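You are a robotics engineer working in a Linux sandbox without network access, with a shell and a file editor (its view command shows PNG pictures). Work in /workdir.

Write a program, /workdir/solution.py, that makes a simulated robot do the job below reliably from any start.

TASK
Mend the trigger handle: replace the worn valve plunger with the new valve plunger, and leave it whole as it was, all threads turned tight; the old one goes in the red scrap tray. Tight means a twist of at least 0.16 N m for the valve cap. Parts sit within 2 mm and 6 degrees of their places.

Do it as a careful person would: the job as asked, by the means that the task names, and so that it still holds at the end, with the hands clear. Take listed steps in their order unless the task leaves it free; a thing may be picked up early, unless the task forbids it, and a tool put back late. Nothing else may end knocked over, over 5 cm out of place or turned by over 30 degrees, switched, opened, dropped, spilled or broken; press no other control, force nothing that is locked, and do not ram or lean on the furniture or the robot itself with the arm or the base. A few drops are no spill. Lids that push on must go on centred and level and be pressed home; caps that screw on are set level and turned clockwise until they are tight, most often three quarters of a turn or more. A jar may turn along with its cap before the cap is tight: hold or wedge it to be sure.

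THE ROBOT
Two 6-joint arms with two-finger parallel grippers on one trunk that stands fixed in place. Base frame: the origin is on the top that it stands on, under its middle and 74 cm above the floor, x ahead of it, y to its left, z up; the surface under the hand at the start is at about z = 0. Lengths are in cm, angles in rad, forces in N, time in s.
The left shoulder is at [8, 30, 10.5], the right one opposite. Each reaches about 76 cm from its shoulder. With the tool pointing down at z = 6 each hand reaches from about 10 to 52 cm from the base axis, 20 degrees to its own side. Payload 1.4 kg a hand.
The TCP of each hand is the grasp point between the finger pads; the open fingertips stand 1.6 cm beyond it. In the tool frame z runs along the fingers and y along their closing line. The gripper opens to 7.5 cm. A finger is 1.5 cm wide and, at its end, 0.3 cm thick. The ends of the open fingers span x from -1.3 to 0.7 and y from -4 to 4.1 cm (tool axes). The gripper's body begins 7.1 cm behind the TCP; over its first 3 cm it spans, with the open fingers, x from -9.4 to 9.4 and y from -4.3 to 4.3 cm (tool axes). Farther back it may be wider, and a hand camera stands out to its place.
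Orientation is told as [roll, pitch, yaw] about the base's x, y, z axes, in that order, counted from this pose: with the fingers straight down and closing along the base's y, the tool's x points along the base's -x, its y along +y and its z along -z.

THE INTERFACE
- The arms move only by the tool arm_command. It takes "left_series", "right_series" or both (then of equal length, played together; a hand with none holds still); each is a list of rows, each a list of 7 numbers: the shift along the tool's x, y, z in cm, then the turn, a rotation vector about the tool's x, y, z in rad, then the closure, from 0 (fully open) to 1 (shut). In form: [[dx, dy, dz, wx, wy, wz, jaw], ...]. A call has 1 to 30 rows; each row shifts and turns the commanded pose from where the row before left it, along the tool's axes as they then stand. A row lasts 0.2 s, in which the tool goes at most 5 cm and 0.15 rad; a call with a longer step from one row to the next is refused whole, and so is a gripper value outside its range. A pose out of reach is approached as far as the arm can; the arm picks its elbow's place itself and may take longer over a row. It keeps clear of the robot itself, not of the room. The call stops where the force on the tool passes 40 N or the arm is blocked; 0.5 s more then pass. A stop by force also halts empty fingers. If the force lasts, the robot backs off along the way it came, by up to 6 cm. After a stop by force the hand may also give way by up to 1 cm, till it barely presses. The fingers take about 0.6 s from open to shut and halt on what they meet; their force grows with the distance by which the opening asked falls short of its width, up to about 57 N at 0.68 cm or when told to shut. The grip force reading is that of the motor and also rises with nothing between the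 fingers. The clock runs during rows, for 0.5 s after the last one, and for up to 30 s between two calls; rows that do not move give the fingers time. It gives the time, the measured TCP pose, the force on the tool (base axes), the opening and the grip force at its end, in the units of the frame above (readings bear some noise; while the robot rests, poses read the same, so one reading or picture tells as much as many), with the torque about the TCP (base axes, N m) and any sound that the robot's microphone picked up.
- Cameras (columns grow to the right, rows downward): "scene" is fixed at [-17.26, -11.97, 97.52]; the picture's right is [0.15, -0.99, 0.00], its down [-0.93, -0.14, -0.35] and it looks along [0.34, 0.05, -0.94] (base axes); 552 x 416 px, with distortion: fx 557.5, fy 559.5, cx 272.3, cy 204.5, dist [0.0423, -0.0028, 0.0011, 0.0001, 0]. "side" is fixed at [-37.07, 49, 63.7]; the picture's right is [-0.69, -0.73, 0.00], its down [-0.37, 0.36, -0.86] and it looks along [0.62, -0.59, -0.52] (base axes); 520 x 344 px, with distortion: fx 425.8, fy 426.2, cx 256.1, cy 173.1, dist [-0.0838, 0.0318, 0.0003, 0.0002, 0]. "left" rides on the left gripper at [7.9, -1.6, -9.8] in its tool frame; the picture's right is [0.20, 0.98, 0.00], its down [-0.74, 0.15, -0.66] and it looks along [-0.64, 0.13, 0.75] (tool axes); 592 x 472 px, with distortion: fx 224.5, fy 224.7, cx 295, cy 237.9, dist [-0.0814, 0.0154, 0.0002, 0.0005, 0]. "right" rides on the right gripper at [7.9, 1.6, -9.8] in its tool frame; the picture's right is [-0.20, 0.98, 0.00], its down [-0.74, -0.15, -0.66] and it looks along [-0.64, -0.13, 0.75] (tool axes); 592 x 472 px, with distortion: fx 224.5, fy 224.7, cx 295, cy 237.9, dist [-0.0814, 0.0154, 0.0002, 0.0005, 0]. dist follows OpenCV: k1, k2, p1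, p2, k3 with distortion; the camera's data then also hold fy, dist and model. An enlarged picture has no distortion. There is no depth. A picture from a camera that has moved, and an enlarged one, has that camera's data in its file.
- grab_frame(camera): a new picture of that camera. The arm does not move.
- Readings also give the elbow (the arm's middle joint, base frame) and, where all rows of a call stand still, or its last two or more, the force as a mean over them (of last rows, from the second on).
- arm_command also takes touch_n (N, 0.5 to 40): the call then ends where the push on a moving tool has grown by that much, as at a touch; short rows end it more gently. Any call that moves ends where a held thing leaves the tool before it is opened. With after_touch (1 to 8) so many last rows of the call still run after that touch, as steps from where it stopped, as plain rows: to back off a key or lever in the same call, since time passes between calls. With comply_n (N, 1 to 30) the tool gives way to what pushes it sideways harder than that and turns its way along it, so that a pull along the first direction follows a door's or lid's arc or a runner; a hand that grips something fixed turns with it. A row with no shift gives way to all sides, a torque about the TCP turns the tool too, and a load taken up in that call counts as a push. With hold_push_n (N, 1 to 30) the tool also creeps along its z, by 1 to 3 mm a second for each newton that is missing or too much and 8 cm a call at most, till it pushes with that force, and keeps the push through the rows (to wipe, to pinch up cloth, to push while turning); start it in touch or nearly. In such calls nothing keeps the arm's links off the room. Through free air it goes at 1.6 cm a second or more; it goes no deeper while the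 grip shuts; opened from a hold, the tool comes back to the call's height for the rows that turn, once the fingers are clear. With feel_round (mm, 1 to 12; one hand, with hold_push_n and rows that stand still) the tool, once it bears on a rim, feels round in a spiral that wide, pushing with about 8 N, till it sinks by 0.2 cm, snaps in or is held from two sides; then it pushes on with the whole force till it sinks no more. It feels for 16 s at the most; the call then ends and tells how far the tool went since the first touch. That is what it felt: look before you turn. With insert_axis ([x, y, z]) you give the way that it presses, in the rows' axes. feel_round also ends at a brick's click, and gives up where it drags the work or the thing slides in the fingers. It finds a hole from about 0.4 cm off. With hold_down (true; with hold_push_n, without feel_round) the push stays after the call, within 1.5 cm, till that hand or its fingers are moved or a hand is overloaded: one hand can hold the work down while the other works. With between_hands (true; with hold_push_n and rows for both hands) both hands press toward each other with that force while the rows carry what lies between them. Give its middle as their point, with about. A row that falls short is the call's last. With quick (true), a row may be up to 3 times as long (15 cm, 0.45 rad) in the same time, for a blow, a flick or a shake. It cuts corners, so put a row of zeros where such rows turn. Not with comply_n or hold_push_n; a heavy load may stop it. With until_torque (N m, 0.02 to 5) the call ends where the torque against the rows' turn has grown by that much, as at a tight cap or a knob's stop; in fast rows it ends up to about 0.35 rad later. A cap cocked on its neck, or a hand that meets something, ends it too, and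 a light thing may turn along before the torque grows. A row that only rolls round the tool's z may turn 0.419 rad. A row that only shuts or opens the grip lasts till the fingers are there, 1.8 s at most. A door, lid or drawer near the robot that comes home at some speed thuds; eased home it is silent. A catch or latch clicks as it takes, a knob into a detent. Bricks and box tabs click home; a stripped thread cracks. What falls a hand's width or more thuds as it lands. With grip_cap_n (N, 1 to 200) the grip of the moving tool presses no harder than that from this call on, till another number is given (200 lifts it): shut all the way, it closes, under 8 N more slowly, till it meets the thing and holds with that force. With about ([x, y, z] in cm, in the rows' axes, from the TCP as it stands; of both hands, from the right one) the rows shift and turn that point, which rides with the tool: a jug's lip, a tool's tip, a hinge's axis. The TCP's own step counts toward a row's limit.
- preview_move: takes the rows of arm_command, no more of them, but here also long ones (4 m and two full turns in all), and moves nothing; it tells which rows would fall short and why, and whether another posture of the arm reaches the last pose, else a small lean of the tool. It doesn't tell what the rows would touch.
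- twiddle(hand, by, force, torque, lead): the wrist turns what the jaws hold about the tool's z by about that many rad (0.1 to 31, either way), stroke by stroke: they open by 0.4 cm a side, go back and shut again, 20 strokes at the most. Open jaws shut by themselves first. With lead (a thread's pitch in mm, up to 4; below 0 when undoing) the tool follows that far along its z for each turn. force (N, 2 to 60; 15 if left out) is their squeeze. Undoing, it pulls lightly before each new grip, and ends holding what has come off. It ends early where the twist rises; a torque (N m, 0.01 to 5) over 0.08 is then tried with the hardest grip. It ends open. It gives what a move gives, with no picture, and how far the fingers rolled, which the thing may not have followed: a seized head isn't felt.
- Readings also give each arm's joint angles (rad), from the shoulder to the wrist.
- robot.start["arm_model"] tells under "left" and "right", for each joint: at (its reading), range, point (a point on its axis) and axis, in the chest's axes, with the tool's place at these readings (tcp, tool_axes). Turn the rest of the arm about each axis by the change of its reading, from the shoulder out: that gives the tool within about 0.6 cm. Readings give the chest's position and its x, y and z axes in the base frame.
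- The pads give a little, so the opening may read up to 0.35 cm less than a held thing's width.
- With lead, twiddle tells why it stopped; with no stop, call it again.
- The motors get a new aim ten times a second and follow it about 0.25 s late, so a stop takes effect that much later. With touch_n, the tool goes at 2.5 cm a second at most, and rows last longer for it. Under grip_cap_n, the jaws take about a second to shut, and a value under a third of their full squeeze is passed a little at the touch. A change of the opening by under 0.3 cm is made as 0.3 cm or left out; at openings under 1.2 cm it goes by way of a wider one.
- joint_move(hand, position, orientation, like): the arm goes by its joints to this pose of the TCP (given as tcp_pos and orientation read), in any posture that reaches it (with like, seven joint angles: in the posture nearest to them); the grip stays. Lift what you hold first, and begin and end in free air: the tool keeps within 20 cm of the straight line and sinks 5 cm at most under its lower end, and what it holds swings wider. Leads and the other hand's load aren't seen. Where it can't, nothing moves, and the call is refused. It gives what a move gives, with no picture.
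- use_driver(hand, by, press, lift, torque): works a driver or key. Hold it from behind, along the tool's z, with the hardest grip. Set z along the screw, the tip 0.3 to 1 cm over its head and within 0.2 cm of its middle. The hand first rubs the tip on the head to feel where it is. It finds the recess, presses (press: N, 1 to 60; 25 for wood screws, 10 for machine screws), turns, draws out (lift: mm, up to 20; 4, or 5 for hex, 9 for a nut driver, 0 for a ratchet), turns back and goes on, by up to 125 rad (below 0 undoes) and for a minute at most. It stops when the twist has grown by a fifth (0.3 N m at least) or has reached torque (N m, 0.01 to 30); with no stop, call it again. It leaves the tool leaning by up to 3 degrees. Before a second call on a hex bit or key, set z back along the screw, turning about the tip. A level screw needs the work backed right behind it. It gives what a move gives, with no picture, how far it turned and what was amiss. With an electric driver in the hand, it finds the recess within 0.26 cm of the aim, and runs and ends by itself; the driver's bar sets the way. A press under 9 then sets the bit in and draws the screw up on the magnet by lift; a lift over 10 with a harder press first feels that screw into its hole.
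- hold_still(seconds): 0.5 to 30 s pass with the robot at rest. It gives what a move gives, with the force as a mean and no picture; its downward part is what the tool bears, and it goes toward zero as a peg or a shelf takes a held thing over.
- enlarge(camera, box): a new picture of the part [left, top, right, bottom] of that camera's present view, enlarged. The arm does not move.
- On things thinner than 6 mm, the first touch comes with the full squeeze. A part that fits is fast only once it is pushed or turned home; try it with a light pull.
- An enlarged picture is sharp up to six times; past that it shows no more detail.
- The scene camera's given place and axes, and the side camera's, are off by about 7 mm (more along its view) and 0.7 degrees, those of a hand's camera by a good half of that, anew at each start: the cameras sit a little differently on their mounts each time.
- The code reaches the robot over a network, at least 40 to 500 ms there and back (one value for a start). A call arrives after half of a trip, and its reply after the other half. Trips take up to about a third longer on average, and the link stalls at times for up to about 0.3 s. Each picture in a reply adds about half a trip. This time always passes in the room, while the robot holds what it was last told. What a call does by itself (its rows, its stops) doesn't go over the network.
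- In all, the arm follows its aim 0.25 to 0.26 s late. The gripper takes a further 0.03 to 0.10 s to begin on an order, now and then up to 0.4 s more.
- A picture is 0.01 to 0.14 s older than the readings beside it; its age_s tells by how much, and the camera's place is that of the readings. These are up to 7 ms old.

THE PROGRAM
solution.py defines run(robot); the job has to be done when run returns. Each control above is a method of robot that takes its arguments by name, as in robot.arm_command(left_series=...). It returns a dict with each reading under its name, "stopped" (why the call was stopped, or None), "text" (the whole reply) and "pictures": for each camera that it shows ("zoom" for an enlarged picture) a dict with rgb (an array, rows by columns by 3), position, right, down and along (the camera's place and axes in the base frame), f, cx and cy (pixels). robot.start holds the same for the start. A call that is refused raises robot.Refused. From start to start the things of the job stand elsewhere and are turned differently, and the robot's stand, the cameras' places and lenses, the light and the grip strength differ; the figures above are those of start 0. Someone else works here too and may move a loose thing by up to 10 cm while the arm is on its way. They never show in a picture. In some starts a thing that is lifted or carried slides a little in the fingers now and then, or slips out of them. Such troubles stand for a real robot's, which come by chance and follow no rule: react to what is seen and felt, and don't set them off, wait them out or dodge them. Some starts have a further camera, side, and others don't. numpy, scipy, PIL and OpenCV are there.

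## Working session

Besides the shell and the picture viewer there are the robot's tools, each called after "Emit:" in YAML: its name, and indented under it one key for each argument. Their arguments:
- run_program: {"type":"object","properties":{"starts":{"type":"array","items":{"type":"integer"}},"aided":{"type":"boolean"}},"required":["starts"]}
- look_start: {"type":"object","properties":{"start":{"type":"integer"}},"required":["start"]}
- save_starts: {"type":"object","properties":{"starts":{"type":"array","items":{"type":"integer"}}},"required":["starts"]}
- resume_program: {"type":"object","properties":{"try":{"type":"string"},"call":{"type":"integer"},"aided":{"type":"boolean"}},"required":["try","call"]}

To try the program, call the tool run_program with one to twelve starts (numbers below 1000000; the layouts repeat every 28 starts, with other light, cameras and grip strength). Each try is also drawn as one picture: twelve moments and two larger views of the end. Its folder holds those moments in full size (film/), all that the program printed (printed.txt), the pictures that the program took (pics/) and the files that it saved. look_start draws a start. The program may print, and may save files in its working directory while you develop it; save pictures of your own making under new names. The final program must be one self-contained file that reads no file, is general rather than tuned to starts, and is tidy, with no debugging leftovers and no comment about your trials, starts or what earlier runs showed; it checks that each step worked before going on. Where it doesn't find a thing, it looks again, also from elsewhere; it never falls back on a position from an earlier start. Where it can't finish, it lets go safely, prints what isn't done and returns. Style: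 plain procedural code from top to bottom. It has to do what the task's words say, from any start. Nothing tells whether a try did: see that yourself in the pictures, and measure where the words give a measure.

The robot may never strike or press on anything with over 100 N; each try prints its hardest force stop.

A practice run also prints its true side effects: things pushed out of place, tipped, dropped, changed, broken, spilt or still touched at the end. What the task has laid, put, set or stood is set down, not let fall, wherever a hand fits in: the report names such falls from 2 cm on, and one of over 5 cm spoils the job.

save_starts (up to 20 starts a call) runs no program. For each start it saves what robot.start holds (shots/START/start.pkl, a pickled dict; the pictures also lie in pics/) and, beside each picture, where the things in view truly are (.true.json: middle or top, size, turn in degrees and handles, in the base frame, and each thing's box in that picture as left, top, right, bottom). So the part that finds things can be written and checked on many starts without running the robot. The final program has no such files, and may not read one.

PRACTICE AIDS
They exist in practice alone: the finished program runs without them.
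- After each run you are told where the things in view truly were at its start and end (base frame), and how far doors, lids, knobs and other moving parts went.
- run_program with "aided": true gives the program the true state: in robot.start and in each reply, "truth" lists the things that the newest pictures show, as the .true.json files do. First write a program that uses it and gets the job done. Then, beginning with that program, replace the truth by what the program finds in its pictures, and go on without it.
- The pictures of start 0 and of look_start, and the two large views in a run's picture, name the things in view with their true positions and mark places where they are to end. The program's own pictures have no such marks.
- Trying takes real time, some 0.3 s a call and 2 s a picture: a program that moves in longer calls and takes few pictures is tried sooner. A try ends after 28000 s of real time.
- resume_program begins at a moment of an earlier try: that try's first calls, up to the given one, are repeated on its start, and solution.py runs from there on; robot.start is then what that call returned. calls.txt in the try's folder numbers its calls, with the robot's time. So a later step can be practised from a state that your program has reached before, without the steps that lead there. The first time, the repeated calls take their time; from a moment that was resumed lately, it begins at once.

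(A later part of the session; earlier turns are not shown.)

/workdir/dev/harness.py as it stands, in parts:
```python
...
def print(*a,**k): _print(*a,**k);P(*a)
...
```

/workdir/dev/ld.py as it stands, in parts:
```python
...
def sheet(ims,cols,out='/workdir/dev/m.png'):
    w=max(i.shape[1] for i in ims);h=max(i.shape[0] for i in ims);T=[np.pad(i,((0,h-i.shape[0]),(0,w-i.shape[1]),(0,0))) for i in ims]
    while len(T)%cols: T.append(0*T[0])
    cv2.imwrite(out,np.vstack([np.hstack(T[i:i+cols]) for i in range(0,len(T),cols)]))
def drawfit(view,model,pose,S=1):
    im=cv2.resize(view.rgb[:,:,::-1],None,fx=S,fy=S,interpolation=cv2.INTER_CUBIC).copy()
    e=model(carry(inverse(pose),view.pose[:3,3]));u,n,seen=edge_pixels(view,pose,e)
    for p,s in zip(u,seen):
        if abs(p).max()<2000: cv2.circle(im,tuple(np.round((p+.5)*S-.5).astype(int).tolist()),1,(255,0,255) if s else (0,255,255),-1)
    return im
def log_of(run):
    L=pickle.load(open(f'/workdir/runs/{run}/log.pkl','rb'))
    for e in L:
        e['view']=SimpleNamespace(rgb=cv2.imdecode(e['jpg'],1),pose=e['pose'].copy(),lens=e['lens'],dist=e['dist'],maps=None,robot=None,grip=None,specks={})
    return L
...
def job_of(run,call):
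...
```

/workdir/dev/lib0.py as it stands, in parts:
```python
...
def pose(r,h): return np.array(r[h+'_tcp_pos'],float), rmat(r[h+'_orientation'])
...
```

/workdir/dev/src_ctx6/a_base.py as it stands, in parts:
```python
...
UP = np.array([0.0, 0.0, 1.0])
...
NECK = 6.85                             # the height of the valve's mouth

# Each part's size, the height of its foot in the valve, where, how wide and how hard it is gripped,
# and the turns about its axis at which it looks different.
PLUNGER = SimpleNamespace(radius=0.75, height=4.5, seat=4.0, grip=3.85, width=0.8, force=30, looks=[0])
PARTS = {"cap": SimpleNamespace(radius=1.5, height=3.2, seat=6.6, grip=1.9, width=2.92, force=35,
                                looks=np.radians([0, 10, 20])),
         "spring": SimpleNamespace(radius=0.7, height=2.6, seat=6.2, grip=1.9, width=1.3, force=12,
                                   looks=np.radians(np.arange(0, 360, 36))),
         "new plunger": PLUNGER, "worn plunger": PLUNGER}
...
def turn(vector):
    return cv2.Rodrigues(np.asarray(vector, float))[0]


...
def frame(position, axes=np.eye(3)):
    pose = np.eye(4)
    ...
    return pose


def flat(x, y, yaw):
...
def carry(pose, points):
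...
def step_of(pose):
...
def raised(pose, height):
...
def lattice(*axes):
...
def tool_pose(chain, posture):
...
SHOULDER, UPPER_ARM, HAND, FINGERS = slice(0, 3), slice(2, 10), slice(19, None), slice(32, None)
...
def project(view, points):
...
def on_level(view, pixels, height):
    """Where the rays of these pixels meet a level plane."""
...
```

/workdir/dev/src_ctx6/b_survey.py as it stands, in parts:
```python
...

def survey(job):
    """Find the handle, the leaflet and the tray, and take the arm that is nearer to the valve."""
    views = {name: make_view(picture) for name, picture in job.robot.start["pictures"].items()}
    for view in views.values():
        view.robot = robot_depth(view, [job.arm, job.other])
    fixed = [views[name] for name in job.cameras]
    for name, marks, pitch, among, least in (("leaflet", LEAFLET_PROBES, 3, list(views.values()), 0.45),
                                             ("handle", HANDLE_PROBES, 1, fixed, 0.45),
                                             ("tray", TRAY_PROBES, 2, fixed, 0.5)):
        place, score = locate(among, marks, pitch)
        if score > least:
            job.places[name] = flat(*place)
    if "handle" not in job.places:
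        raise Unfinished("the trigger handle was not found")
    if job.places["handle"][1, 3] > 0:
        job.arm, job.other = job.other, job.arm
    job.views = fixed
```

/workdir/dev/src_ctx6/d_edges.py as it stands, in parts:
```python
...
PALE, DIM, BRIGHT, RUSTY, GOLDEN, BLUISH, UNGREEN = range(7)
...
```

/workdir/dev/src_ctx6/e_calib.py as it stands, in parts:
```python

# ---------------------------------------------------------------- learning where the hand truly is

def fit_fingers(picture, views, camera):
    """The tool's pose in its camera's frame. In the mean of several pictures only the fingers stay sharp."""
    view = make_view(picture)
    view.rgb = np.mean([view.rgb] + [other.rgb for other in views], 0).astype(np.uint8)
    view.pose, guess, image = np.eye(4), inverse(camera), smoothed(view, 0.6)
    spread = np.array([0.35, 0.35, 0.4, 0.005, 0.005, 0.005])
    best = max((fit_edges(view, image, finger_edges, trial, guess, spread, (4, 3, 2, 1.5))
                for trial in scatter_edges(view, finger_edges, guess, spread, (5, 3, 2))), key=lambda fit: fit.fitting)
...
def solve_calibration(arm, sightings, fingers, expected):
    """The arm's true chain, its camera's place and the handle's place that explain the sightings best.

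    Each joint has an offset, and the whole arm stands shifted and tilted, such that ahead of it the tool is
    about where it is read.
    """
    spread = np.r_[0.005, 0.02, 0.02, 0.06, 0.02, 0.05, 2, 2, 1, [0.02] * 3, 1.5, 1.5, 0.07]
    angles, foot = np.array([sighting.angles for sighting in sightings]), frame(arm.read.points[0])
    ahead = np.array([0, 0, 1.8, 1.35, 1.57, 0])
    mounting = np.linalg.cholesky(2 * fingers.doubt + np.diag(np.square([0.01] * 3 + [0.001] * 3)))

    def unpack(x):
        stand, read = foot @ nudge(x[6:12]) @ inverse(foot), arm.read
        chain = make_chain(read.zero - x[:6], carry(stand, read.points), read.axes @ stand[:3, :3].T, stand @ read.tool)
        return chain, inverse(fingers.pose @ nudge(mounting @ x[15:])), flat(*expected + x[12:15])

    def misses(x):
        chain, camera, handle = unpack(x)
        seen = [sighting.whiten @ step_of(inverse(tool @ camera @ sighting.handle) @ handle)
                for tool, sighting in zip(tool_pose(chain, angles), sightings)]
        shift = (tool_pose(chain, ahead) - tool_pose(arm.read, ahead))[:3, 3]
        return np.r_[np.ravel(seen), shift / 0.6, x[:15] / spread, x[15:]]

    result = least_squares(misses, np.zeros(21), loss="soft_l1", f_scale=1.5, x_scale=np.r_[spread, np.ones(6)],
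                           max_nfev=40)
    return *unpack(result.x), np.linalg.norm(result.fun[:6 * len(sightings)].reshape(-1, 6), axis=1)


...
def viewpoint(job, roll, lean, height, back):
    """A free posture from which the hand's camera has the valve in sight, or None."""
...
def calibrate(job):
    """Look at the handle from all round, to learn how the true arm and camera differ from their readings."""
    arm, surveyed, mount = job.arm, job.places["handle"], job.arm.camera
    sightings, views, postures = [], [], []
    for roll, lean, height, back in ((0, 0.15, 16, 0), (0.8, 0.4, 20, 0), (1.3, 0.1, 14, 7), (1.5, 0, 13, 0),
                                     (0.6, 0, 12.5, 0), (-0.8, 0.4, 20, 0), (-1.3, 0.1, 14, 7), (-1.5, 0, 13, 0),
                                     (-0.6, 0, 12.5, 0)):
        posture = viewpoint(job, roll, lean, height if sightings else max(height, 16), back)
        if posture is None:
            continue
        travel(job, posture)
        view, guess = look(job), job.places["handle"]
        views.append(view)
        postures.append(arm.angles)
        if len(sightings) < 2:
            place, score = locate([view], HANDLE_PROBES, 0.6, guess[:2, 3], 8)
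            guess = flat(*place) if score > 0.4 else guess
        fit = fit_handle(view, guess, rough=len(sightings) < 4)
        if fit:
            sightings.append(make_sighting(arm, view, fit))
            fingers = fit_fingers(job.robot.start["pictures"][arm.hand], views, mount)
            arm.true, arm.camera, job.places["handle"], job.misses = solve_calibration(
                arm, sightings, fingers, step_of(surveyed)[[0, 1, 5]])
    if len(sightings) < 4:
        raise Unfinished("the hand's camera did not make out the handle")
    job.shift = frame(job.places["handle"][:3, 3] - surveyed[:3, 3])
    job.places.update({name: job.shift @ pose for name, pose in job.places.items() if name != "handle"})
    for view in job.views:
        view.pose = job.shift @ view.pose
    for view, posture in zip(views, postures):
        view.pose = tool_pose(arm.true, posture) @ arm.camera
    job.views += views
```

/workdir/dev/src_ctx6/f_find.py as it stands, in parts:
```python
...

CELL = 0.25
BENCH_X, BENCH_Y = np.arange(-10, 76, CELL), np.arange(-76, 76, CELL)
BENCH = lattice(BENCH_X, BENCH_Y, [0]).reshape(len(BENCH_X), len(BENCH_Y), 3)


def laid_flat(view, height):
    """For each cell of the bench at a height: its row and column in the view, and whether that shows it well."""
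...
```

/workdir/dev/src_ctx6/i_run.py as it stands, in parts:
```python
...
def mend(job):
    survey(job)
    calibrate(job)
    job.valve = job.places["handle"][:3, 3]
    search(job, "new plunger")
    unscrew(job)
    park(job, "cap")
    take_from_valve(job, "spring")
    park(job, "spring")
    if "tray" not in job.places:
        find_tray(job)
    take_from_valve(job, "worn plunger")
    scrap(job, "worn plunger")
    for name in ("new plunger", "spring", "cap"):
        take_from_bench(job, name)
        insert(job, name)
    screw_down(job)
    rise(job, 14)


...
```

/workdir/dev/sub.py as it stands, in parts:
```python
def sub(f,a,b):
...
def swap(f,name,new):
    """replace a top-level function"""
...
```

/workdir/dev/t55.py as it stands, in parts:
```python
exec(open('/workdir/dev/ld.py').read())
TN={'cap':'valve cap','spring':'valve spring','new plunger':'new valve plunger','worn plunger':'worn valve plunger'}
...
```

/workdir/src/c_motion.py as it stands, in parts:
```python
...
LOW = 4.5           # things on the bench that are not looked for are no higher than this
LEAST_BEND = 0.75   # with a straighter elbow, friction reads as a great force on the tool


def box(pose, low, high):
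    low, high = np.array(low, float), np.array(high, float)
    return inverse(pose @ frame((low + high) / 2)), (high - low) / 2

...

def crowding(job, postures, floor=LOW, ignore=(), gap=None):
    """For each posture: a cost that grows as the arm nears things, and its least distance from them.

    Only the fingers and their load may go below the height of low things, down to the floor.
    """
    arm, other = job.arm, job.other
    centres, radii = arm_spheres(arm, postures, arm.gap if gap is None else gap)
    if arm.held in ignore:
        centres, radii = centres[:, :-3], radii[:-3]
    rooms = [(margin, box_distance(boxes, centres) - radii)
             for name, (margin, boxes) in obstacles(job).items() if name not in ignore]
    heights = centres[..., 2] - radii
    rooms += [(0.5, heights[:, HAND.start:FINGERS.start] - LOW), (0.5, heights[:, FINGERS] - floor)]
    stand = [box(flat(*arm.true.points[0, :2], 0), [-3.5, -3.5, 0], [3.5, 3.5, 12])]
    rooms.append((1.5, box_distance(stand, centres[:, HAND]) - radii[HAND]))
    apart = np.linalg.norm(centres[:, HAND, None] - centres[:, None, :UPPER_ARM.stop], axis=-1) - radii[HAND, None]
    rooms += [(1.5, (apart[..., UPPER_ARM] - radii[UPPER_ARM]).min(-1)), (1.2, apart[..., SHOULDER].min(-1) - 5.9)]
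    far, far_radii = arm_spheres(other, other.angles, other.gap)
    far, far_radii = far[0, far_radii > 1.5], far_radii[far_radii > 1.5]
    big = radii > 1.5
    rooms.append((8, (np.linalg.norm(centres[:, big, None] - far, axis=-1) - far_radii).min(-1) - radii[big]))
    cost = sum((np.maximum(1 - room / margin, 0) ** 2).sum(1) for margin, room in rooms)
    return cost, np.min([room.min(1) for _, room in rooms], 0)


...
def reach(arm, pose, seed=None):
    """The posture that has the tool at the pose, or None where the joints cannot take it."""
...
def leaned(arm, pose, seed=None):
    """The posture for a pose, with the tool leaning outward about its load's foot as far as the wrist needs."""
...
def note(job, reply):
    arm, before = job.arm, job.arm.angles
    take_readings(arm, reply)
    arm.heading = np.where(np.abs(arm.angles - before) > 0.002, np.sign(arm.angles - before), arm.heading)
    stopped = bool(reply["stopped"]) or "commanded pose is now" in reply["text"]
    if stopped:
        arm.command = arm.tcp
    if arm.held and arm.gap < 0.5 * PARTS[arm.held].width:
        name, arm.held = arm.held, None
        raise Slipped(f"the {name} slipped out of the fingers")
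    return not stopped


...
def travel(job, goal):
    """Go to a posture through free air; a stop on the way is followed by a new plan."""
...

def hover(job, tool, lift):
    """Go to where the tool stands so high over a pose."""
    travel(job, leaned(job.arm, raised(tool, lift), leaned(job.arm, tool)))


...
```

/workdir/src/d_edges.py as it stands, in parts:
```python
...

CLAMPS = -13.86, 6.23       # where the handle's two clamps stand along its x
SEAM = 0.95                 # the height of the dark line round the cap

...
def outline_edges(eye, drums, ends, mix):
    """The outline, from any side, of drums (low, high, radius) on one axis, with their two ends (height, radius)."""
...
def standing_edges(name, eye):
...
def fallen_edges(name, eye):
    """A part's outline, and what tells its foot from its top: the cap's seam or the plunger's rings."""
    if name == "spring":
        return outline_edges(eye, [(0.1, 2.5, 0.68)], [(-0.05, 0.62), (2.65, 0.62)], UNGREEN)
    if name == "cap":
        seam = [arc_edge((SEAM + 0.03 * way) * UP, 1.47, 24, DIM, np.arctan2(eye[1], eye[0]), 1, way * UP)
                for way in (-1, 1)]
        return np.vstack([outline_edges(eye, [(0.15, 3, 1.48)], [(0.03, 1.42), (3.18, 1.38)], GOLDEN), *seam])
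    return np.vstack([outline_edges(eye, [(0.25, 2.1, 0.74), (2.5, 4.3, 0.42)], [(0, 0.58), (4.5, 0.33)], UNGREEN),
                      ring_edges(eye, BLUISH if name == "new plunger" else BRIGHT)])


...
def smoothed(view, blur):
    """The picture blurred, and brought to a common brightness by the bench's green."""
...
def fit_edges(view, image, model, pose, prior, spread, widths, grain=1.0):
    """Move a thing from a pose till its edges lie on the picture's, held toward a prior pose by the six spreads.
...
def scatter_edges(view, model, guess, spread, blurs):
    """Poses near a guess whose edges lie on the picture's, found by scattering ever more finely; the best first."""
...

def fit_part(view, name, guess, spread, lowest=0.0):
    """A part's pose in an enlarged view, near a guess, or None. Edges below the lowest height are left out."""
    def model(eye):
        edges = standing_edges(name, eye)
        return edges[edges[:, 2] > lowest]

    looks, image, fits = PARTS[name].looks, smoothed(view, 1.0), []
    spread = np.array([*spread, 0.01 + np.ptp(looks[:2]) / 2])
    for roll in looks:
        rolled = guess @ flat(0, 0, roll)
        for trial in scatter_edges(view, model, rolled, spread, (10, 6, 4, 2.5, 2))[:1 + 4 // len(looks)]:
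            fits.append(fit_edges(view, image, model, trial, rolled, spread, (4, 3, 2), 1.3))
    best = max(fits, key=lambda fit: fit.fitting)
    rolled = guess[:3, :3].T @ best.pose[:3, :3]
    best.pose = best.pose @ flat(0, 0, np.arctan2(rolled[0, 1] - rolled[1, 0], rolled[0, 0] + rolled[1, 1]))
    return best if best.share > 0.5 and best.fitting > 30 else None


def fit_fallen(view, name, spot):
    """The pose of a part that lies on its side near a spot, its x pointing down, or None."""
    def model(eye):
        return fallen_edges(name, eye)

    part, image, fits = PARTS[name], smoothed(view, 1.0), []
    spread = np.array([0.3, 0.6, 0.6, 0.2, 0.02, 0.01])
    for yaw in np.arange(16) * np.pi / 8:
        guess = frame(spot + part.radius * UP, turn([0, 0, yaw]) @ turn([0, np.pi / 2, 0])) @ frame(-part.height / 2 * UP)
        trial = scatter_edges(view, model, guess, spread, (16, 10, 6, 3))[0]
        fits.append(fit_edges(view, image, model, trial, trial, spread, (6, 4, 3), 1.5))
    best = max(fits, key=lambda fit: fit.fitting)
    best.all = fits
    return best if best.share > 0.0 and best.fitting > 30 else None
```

```bash
cd /workdir; cat dev/lay.py; cat dev/t30.py; python - <<'E'
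exec(open('dev/ld.py').read())
names={}
for s in range(28):
    for k,t in TR(s).items(): names.setdefault(k,[]).append(t.get('size'))
print({k:(len(v),v[0]) for k,v in names.items()})
j=job_of('021_start329',219);print(j.arm.limits)
E
cat runs/028_start13/printed.txt | cut -c1-330
```

```text
import json,glob,numpy as np,pickle
def truth(s):
    T={}
    for f in glob.glob(f'/workdir/shots/{s}/pics/*.true.json'):
        d=json.load(open(f))
        for t in (d if isinstance(d,list) else d.get('things',d)):
            if 'centre' in t: T[t['name']]=t
    return T
if __name__=='__main__':
    print(open(glob.glob('/workdir/shots/0/pics/*scene.true.json')[0]).read()[:1500])
    for s in range(28):
        T=truth(s);st=pickle.load(open(f'/workdir/shots/{s}/start.pkl','rb'))
        print(s,' | '.join(f"{k.split()[-1][:5]} {T[k]['centre'][0]:.1f},{T[k]['centre'][1]:.1f} y{T[k].get('yaw')}" if k in T else '-' for k in ('valve cap','new valve plunger','red scrap tray','leaflet','spares board')),np.round(st['left_tcp_pos']),np.round(st['right_tcp_pos']))
import sys;sys.path.insert(0,'/workdir/dev')
from ld import *
for s in range(28):
    t0=time.time();st=start_of(s);job=make_job(SimpleNamespace(start=st));T=TR(s)
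    c=T['valve cap'];job.places['handle']=flat(*c['centre'][:2],np.radians(c['yaw']))
    for k,n in(('leaflet','leaflet'),('tray','red scrap tray')): job.places[k]=flat(*T[n]['centre'][:2],np.radians(T[n]['yaw']))
    job.places['new plunger']=frame([*T['new valve plunger']['centre'][:2],0])
    if c['centre'][1]>0: job.arm,job.other=job.other,job.arm
    job.valve=job.places['handle'][:3,3];a=job.arm;out=[s,np.round(stroke_range(job),2)]
    def g(n):
        try:
            p,h=choose_grip(job,n);return f"{n[:4]} roll {wrap(step_of(p)[5]-bearing(a,p[:3,3])):.1f} lean {np.arccos(-h[2,2]):.2f}"
        except Unfinished as e: return str(e)
    a.gap=3.2;job.stack=['worn plunger'];out.append(g('worn plunger'));job.stack=[];out.append(g('new plunger'))
    a.held='worn plunger';a.hold=hold_of('worn plunger',0);a.gap=.8
    try: t=tray_stance(job);out.append(f'tray lean {np.arccos(-t[2,2]):.2f}')
    except Unfinished as e: out.append(str(e))
    print(*out,round(time.time()-t0,1))
{'new valve plunger': (28, [1.5, 1.5, 4.5]), 'valve cap': (28, [3.0, 3.0, 3.2]), 'leaflet': (28, [42.0, 19.3, 26.5]), 'spares board': (28, [7.2, 6.0, 1.5]), 'red scrap tray': (28, [14.0, 10.0, 3.0]), 'plain trigger housing': (17, [11.4, 4.4, 3.1]), 'returns bench stock tray': (17, [17.0, 23.0, 4.5])}
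[[-2.58  3.02]
 [-1.54  2.06]
 [ 0.03  3.05]
 [-1.54  1.54]
 [ 0.03  3.11]
 [-2.06  2.06]]
spring {'name': 'valve spring', 'centre': [29.7, -26.9, 0.7], 'size': [1.4, 1.4, 2.6], 'yaw': -96.0, 'tilt': 90, 'foot_top_z': [-0.3, 1.6]}
worn plunger {'name': 'worn valve plunger', 'centre': [27.9, -36.0, 0.7], 'size': [1.5, 1.5, 4.5], 'yaw': 72.0, 'tilt': 90, 'foot_top_z': [-0.1, 1.6]}
cap {'name': 'valve cap', 'centre': [21.1, -13.5, 1.5], 'size': [3.0, 3.0, 3.2], 'yaw': -90.0, 'tilt': 90, 'foot_top_z': [-0.5, 3.5]}
new plunger {'name': 'new valve plunger', 'centre': [37.7, -36.1, 0.7], 'size': [1.5, 1.5, 4.5], 'yaw': -103.0, 'tilt': 90, 'foot_top_z': [-0.3, 1.8]}
```

```bash
cd /workdir; cat > dev/t56.py <<'E'
exec(open('/workdir/dev/ld.py').read())
import re
src=open('/workdir/src/d_edges.py').read();i=src.index('def fit_part');j=src.index('def fit_fallen')
exec(src[i:j].replace('best.share > 0.5 and best.fitting > 30','True'))
ims=[]
for run in('026_start329','028_start13'):
  for e in log_of(run):
    if e['tag'].startswith('V'):
        v=e['view'];v.grip=e['camera'],e['gap'];valve=e['places']['handle'][:3,3];out=[]
        for n in('spring','worn plunger','new plunger','cap'):
            p=PARTS[n];lo=max(NECK+.25-p.seat,0) if n!='cap' else 0
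            f=fit_part(v,n,frame(valve+p.seat*UP),np.array([.15,.15,.3,.02,.02]),lo)
            out.append(f'{n[:4]} {f.share:.2f} n{f.fitting} {f.pose[:3,3]-valve-p.seat*UP}')
            if n[:4]==e['tag'][2:6] or(n=='worn plunger' and 'empty' in e['tag']):
                ims.append(cv2.resize(drawfit(v,lambda eye:(lambda E:E[E[:,2]>lo])(standing_edges(n,eye)),f.pose)[86:386,146:446],None,fx=.9,fy=.9,interpolation=cv2.INTER_AREA))
        print(run,e['tag'],' | '.join(out))
sheet(ims,6)
E
python dev/t56.py
```

```text
026_start329 V spring spri 0.38 n40 [ 0.03  0.11 -0.16] | worn 0.33 n21 [0.02 0.07 0.35] | new  0.30 n19 [0.   0.1  0.24] | cap 0.07 n13 [-0.01  0.2   0.27]
026_start329 V spring spri 0.27 n32 [ 0.15  0.14 -0.27] | worn 0.38 n24 [-0.12 -0.1   1.07] | new  0.25 n16 [0.05 0.12 0.35] | cap 0.06 n11 [-0.07  0.19  0.27]
026_start329 V spring spri 0.33 n36 [ 0.21 -0.25 -0.35] | worn 0.28 n18 [-0.03 -0.07  0.45] | new  0.17 n11 [ 0.05 -0.17  0.37] | cap 0.08 n14 [ 0.25 -0.09  0.32]
026_start329 V worn spri 0.07 n6 [-0.31  0.09 -0.25] | worn 0.78 n50 [-0.01  0.03 -0.13] | new  0.30 n19 [ 0.02  0.03 -0.1 ] | cap 0.03 n6 [-0.06  0.09 -0.01]
026_start329 V worn spri 0.11 n14 [0.5  0.16 0.68] | worn 0.58 n37 [-0.1  -0.09 -0.08] | new  0.09 n6 [-0.38  0.22  0.54] | cap 0.03 n5 [ 0.03 -0.12  0.15]
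026_start329 V worn spri 0.13 n8 [-0.22 -0.   -0.43] | worn 0.66 n42 [-0.06 -0.03 -0.07] | new  0.33 n21 [ 0.   -0.06 -0.12] | cap 0.05 n8 [-0.09 -0.28 -0.02]
028_start13 V spring spri 0.28 n37 [ 0.34  0.08 -0.73] | worn 0.33 n21 [ 0.22 -0.03 -0.14] | new  0.19 n12 [0.06 0.05 0.27] | cap 0.07 n12 [ 0.18 -0.06  0.08]
028_start13 V spring spri 0.10 n13 [ 0.13 -0.11  0.74] | worn 0.38 n24 [ 0.14 -0.03 -0.18] | new  0.19 n12 [0.03 0.1  0.22] | cap 0.10 n17 [-0.05 -0.17 -0.13]
028_start13 V spring spri 0.25 n21 [ 0.1  -0.08 -0.22] | worn 0.31 n20 [ 0.12 -0.16  0.13] | new  0.20 n13 [ 0.12 -0.02  0.3 ] | cap 0.06 n10 [ 0.33 -0.02  0.12]
028_start13 V worn spri 0.08 n6 [-0.15 -0.1  -0.34] | worn 0.59 n38 [-0.   -0.08 -0.07] | new  0.23 n15 [ 0.06 -0.07 -0.12] | cap 0.05 n8 [-0.1   0.31  0.18]
028_start13 V worn spri 0.08 n9 [ 0.14 -0.22  0.72] | worn 0.66 n42 [-0.01 -0.01 -0.02] | new  0.09 n6 [ 0.04 -0.39  0.78] | cap 0.06 n10 [-0.2  -0.02  0.27]
028_start13 V worn spri 0.10 n6 [-0.01  0.11 -0.32] | worn 0.70 n45 [-0.03 -0.01  0.02] | new  0.28 n18 [-0.04 -0.08 -0.06] | cap 0.02 n4 [ 0.04 -0.04  0.07]
028_start13 V empty spri 0.10 n6 [-0.19 -0.02 -0.47] | worn 0.12 n8 [-0.04  0.04 -0.02] | new  0.08 n5 [ 0.21 -0.41  0.51] | cap 0.03 n6 [ 0.01  0.19 -0.08]
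028_start13 V empty spri 0.07 n8 [ 0.03 -0.19  0.56] | worn 0.22 n14 [-0.36  0.31 -0.66] | new  0.17 n11 [ 0.04 -0.39  0.77] | cap 0.10 n17 [ 0.11 -0.3   0.41]
028_start13 V empty spri 0.08 n6 [-0.01  0.14 -0.39] | worn 0.14 n9 [-0.01 -0.09 -0.15] | new  0.00 n0 [0. 0. 0.] | cap 0.06 n11 [-0.01  0.36 -0.8 ]
```

```bash
cd /workdir; cat > dev/t57.py <<'E'
exec(open('/workdir/dev/ld.py').read())
ims=[]
for d in sorted(glob.glob('/workdir/runs/018_*')+glob.glob('/workdir/runs/021_*')):
    r=d.split('/')[-1]
    try: L=log_of(r)
    except Exception as e: continue
    for e in L:
        for f in e.get('fits',[]):
            if f['fit'] is None:
                print(r,e['call'],e['tag'],f['name'],f['spread'][0],'held' if e['held'] else '')
                v=e['view'];v.grip=e['camera'],e['gap'];ims.append(cv2.resize(drawfit(v,lambda eye:standing_edges(f['name'],eye),f['guess'])[36:436,96:496],None,fx=.6,fy=.6,interpolation=cv2.INTER_AREA))
sheet(ims,6)
E
python dev/t57.py
```

```text
018_start1 20 search/sight new plunger 0.4 
018_start1 22 search/sight new plunger 0.6 
018_start13 91 take_from_valve/close_on spring 0.2 held
018_start9 89 take_from_valve/close_on spring 0.2 held
018_start9 90 take_from_valve/close_on spring 0.45 held
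018_start9 176 insert spring 0.2 held
018_start9 177 insert spring 0.45 held
021_start154 156 take_from_bench/sight spring 0.4 
021_start183 198 take_from_bench/sight cap 0.4 
021_start183 200 take_from_bench/sight cap 0.6 
021_start241 89 take_from_valve/close_on spring 0.2 held
021_start446 196 take_from_bench/sight cap 0.4 
021_start62 22 search/sight new plunger 0.4 
021_start62 94 take_from_valve/close_on spring 0.2 held
021_start62 95 take_from_valve/close_on spring 0.45 held
021_start62 176 insert spring 0.2 held
021_start62 177 insert spring 0.45 held
```

View /workdir/dev/m.png

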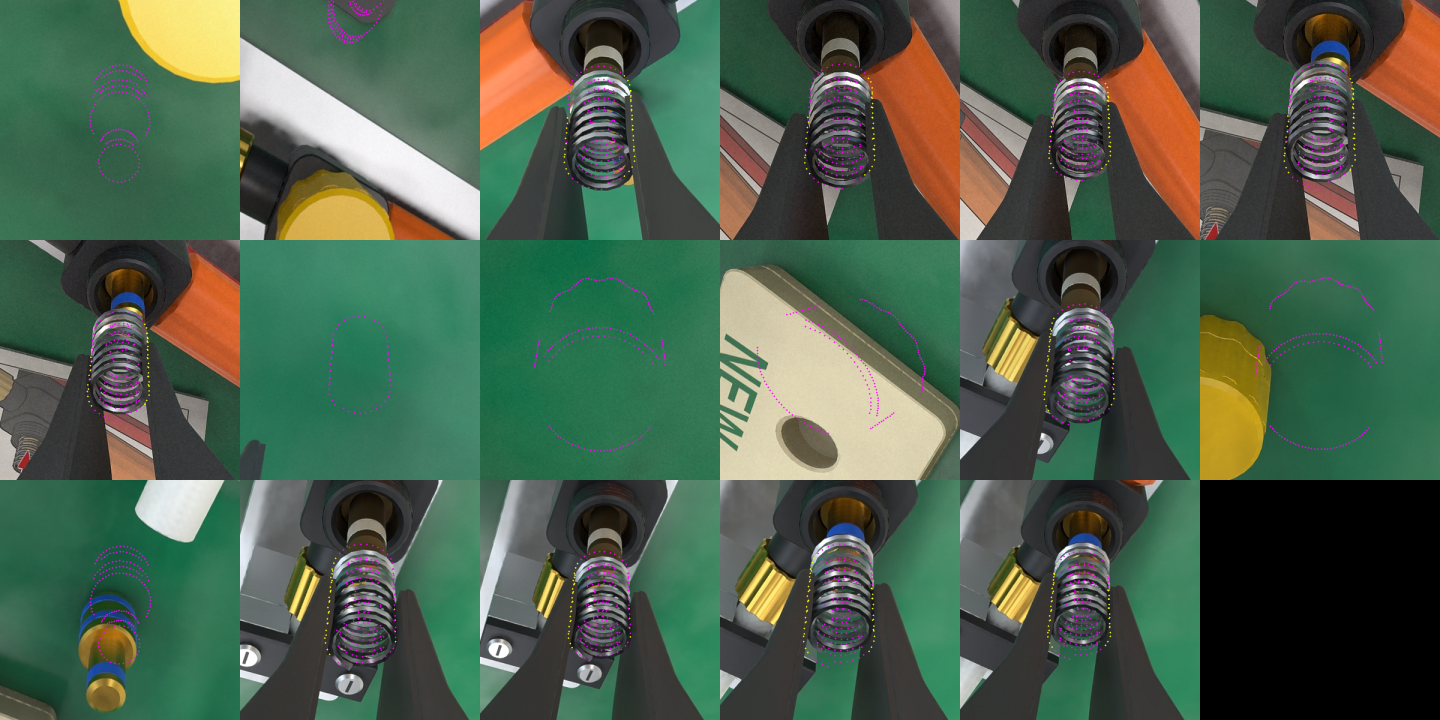

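```bash
cd /workdir; rm -rf dev/src_ctx7; cp -r src dev/src_ctx7; cat > /tmp/e1.py <<'E'
exec(open('/workdir/dev/sub.py').read())
# ---- base
sub('a','''# Each part's size, the height of its foot in the valve, where, how wide and how hard it is gripped,
# and the turns about its axis at which it looks different.
PLUNGER = SimpleNamespace(radius=0.75, height=4.5, seat=4.0, grip=3.85, width=0.8, force=30, looks=[0])
PARTS = {"cap": SimpleNamespace(radius=1.5, height=3.2, seat=6.6, grip=1.9, width=2.92, force=35,
                                looks=np.radians([0, 10, 20])),
         "spring": SimpleNamespace(radius=0.7, height=2.6, seat=6.2, grip=1.9, width=1.3, force=12,
''','''# Each part's size; the height of its foot in the valve, and from how far over that it settles by itself;
# where, how wide and how hard it is gripped; and the turns about its axis at which it looks different.
PLUNGER = SimpleNamespace(radius=0.75, height=4.5, seat=4.0, leeway=0.45, grip=3.85, width=0.8, force=30, looks=[0])
PARTS = {"cap": SimpleNamespace(radius=1.5, height=3.2, seat=6.6, leeway=0.35, grip=1.9, width=2.92, force=35,
                                looks=np.radians([0, 10, 20])),
         "spring": SimpleNamespace(radius=0.7, height=2.6, seat=6.2, leeway=1.0, grip=1.9, width=1.3, force=12,
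''')
# ---- survey moves behind the finding of small parts
s=open('/workdir/src/b_survey.py').read();s=s[:s.index('\n\n\ndef survey')].rstrip('\n')+'\n';open('/workdir/src/b_survey.py','w').write(s)
# ---- motion
sub('c','''LEAST_BEND = 0.75   # with a straighter elbow, friction reads as a great force on the tool
''','''LEAST_BEND = 0.75   # with a straighter elbow, friction reads as a great force on the tool
CLAMPS = -13.86, 6.23       # where the handle's two clamps stand along its x

CELL = 0.25
BENCH = np.stack(np.meshgrid(np.arange(-10, 76, CELL), np.arange(-76, 76, CELL), 0, indexing="ij"), -1)[:, :, 0]
''')
sub('d','''CLAMPS = -13.86, 6.23       # where the handle's two clamps stand along its x
SEAM = 0.95                 # the height''','''SEAM = 0.95     # the height''')
sub('f','''CELL = 0.25
BENCH_X, BENCH_Y = np.arange(-10, 76, CELL), np.arange(-76, 76, CELL)
BENCH = lattice(BENCH_X, BENCH_Y, [0]).reshape(len(BENCH_X), len(BENCH_Y), 3)


''','')
sub('c','''def crowding(job, postures, floor=LOW, ignore=(), gap=None):
    """For each posture: a cost that grows as the arm nears things, and its least distance from them.

    Only the fingers and their load may go below the height of low things, down to the floor.
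''','''def at_cells(grid, points):
    """What a map of the bench holds under these points."""
    index = np.clip((points[..., :2] - BENCH[0, 0, :2]) / CELL + 0.5, 0, np.array(grid.shape) - 1).astype(int)
    return grid[index[..., 0], index[..., 1]]


def crowding(job, postures, floor=LOW, ignore=(), gap=None, bare=None):
    """For each posture: a cost that grows as the arm nears things, and its least distance from them.

    Only the fingers and their load may go below the height of low things, down to the floor. Given a map of the
    bare bench, the whole hand may do so where that is bare.
''')
sub('c','''    heights = centres[..., 2] - radii
    rooms += [(0.5, heights[:, HAND.start:FINGERS.start] - LOW), (0.5, heights[:, FINGERS] - floor)]
''','''    low = np.arange(len(radii)) >= FINGERS.start if bare is None else at_cells(bare, centres) > radii
    rooms.append((0.5, (centres[..., 2] - radii - np.where(low, floor, LOW))[:, HAND]))
''')
sub('c','arm.gap < 0.5 * PARTS[arm.held].width','arm.gap < 0.72 * PARTS[arm.held].width')
sub('c','''def hover(job, tool, lift):
    """Go to where the tool stands so high over a pose."""
    travel(job, leaned(job.arm, raised(tool, lift), leaned(job.arm, tool)))
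''','''def over(arm, tool, height):
    """The tool's pose so high over the given one.

    Far out the joints jerk against each other, which would press the cap into the spring, so there the shoulder
    alone moves the cap.
    """
    lever, posture = np.linalg.norm((tool[:3, 3] - arm.true.points[0])[:2]) - 2, reach(arm, tool)
    if arm.held != "cap" or lever < 22 or posture is None:
        return raised(tool, height)
    return tool_pose(arm.true, posture - [0, height / lever, 0, 0, 0, 0])


def hover(job, tool, lift):
    """Go to where the tool stands so high over a pose."""
    travel(job, leaned(job.arm, over(job.arm, tool, lift), leaned(job.arm, tool)))
''')
# ---- edges
swap('d','fit_fallen','''
def fit_fallen(view, name, spot):
    """The pose of a part that lies on its side near a spot, its x pointing down, or None."""
    def model(eye):
        return fallen_edges(name, eye)

    part, image, fits = PARTS[name], smoothed(view, 1.0), []
    spread = np.array([0.15, 0.6, 0.6, 0.2, 0.02, 0.01])
    for yaw in np.arange(16) * np.pi / 8:
        guess = flat(*spot[:2], yaw) @ frame([-part.height / 2, 0, part.radius], turn([0, np.pi / 2, 0]))
        trial = scatter_edges(view, model, guess, spread, (16, 10, 6, 3))[0]
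        fits.append(fit_edges(view, image, model, trial, trial, spread, (6, 4, 3), 1.5))
    best = max(fits, key=lambda fit: fit.fitting)
    return best if best.share > LEAST_FALLEN and best.fitting > 30 else None
''')
sub('e','''            arm.true, arm.camera, job.places["handle"], job.misses = solve_calibration(
                arm, sightings, fingers, step_of(surveyed)[[0, 1, 5]])
''','''            arm.true, arm.camera, job.places["handle"] = solve_calibration(arm, sightings, fingers, expected)
''')
sub('e','''    return *unpack(result.x), np.linalg.norm(result.fun[:6 * len(sightings)].reshape(-1, 6), axis=1)''','''    return unpack(result.x)''')
sub('e','''    sightings, views, postures = [], [], []
    for roll, lean, height, back in ((0, 0.15, 16, 0), (0.8, 0.4, 20, 0), (1.3, 0.1, 14, 7), (1.5, 0, 13, 0),
                                     (0.6, 0, 12.5, 0), (-0.8, 0.4, 20, 0), (-1.3, 0.1, 14, 7), (-1.5, 0, 13, 0),
                                     (-0.6, 0, 12.5, 0)):
        posture = viewpoint(job, roll, lean, height if sightings else max(height, 16), back)
        if posture is None:
''','''    sightings, views, postures, expected = [], [], [], step_of(surveyed)[[0, 1, 5]]
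    for roll, lean, height, back in VIEWPOINTS:
        posture = viewpoint(job, roll, lean, height if sightings else max(height, 16), back)
        if posture is None or len(sightings) >= 7 and (roll, lean, height, back) in VIEWPOINTS[9:]:
''')
sub('e','''learning where the hand truly is

''','''learning where the hand truly is

# The tool's roll, lean, height and distance behind the valve. Those after the ninth make up for any that fail.
VIEWPOINTS = [(0, 0.15, 16, 0), (0.8, 0.4, 20, 0), (1.3, 0.1, 14, 7), (1.5, 0, 13, 0), (0.6, 0, 12.5, 0),
              (-0.8, 0.4, 20, 0), (-1.3, 0.1, 14, 7), (-1.5, 0, 13, 0), (-0.6, 0, 12.5, 0),
              (0, 0, 13, 4), (-0.4, 0.3, 18, 3), (0.4, 0.3, 18, 3), (1, 0, 13, 3), (-1, 0, 13, 3), (0, 0.5, 16, 0)]


''')
sub('e','''    job.shift = frame(job.places["handle"][:3, 3] - surveyed[:3, 3])
''','''    job.valve = job.places["handle"][:3, 3]
    job.shift = frame(job.valve - surveyed[:3, 3])
''')
E
python /tmp/e1.py; cat > dev/t58.py <<'E'
exec(open('/workdir/dev/ld.py').read())
LEAST_FALLEN=0
L=log_of('028_start13');rng=np.random.default_rng(1)
TRU={'spring':[29.7,-26.9],'worn plunger':[27.9,-36],'cap':[21.1,-13.5],'new plunger':[37.7,-36.1]}
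for dl,rad,r2 in((.05,.68,.62),(-.05,.68,.62),(-.05,.64,.6),(0,.66,.55)):
  _fe=fallen_edges
  def fallen_edges(name,eye): return outline_edges(eye,[(.1,2.5,rad)],[(-dl,r2),(2.6+dl,r2)],UNGREEN) if name=='spring' else _fe(name,eye)
  out=[]
  for e in L:
    if e['tag']=='L spring':
        v=e['view'];v.grip=e['camera'],e['gap'];f=fit_fallen(v,'spring',e['places']['spring'][:3,3]+rng.normal(size=3)*[.4,.4,0]);ax=f.pose[:3,2]
        out.append(f'{f.share:.2f} {carry(f.pose,1.3*UP)} {np.degrees(np.arctan2(ax[1],ax[0]))%180:.0f}')
  print(dl,rad,r2,*out);fallen_edges=_fe
E
python dev/t58.py
```

```text
Traceback (most recent call last):
  File "/workdir/dev/t58.py", line 11, in <module>
    v=e['view'];v.grip=e['camera'],e['gap'];f=fit_fallen(v,'spring',e['places']['spring'][:3,3]+rng.normal(size=3)*[.4,.4,0]);ax=f.pose[:3,2]
                                                                                                                                 ^^^^^^
AttributeError: 'NoneType' object has no attribute 'pose'
```

```bash
cd /workdir; sed -i 's/^LEAST_FALLEN=0/LEAST_FALLEN=0;_s=open("src\/d_edges.py").read();exec(_s[_s.index("def fit_fallen"):].replace("> 30","> 0"))/' dev/t58.py; sed -i 's/out.append(f.{f.share:.2f}/out.append(f'"'"'\\n  {f.share:.2f} n{f.fitting}/' dev/t58.py; python dev/t58.py
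```

```text
0.05 0.68 0.62 
  0.62 n45 [ 29.96 -26.67  -0.25] 174 
  0.40 n29 [ 29.74 -26.36   0.07] 173 
  0.47 n34 [ 29.67 -27.02  -0.06] 175 
  0.43 n31 [ 29.77 -26.59  -0.14] 175 
  0.67 n48 [ 30.08 -26.33  -0.11] 175 
  0.54 n39 [ 30.07 -26.91  -0.17] 174
-0.05 0.68 0.62 
  0.50 n36 [ 29.56 -26.7    0.8 ] 175 
  0.43 n31 [ 29.63 -26.63   0.72] 175 
  0.49 n35 [ 29.6  -26.82   0.7 ] 173 
  0.44 n32 [ 29.55 -26.61   0.83] 174 
  0.53 n38 [ 29.65 -26.64   0.74] 175 
  0.51 n37 [ 29.73 -26.7    0.79] 175
-0.05 0.64 0.6 
  0.54 n39 [ 29.52 -26.65   0.92] 174 
  0.46 n33 [ 29.65 -26.58   0.7 ] 176 
  0.46 n33 [ 29.61 -26.75   0.66] 174 
  0.44 n32 [ 29.54 -26.56   0.9 ] 175 
  0.54 n39 [ 29.62 -26.61   0.82] 175 
  0.50 n36 [ 29.69 -26.61   0.91] 174
0 0.66 0.55 
  0.56 n40 [ 29.65 -26.67   0.58] 173 
  0.47 n34 [ 29.69 -26.48   0.43] 174 
  0.46 n33 [ 29.64 -26.88   0.33] 174 
  0.47 n34 [ 29.64 -26.59   0.47] 175 
  0.62 n45 [ 29.74 -26.56   0.6 ] 175 
  0.50 n36 [ 29.81 -26.72   0.59] 174
```

```bash
cd /workdir; python - <<'E'
exec(open('/workdir/dev/sub.py').read())
sub('d','[(0.1, 2.5, 0.68)], [(-0.05, 0.62), (2.65, 0.62)]','[(0.1, 2.5, 0.67)], [(0.03, 0.6), (2.57, 0.6)]')
E
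cat > dev/t59.py <<'E'
exec(open('/workdir/dev/ld.py').read())
LEAST_FALLEN=0;_s=open("src/d_edges.py").read();exec(_s[_s.index("def fit_fallen"):].replace("> 30","> -1").replace('> LEAST','>= LEAST'))
R={}
for r in('021_start62','021_start154','021_start183','021_start446','021_start271','021_start300','018_start1'):
    for e in log_of(r):
        if 'sight' in e['tag'] and e.get('fits'):
            f=e['fits'][0];n=f['name'];v=e['view'];v.grip=e['camera'],e['gap'];p=PARTS[n]
            mid=(f['fit'].pose if f['fit'] else f['guess'])[:3,3]+p.height/2*UP
            g=fit_fallen(v,n,on_level(v,project(v,mid),p.radius)[0])
            R.setdefault((n,'upright' if f['fit'] else 'none'),[]).append(f'{g.share:.2f}/{g.fitting}')
rng=np.random.default_rng(2)
for e in log_of('028_start13'):
    if e['tag'].startswith('L'):
        n=e['tag'][2:];v=e['view'];v.grip=e['camera'],e['gap'];g=fit_fallen(v,n,e['places'][n][:3,3]+rng.normal(size=3)*[.4,.4,0]);R.setdefault((n,'lying'),[]).append(f'{g.share:.2f}/{g.fitting}')
for k in sorted(R): print(k,*R[k])
E
time python dev/t59.py
```

```text
('cap', 'lying') 0.72/86 0.75/90 0.69/83 0.76/91 0.72/86 0.62/75
('cap', 'none') 0.00/0 0.28/33 0.19/19
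('cap', 'upright') 0.24/29 0.23/28 0.17/20 0.21/25 0.35/30 0.23/28 0.27/32 0.36/43 0.26/31 0.23/27 0.21/25 0.18/22 0.18/22 0.23/28 0.23/27 0.18/22
('new plunger', 'lying') 0.60/129 0.67/143 0.65/139 0.64/137 0.66/141 0.59/126
('new plunger', 'none') 0.18/39 0.10/21 0.33/25
('new plunger', 'upright') 0.17/36 0.14/31 0.15/32 0.19/35 0.14/31 0.14/30 0.14/30 0.13/27 0.15/32 0.16/35 0.15/33 0.15/32 0.11/24 0.13/28 0.15/32 0.12/26 0.13/27 0.18/38 0.15/28 0.15/33 0.12/26
('spring', 'lying') 0.54/39 0.46/33 0.46/33 0.51/37 0.56/40 0.54/39
('spring', 'none') 0.00/0
('spring', 'upright') 0.35/25 0.33/24 0.31/22 0.35/25 0.38/27 0.28/20 0.33/24 0.31/22 0.49/35 0.31/22 0.31/22 0.28/20 0.33/24 0.32/23 0.28/20 0.26/19 0.31/22
('worn plunger', 'lying') 0.65/140 0.69/147 0.64/136 0.65/140 0.73/157 0.70/149
real	3m39.533s
user	3m32.961s
sys	0m13.799s
```

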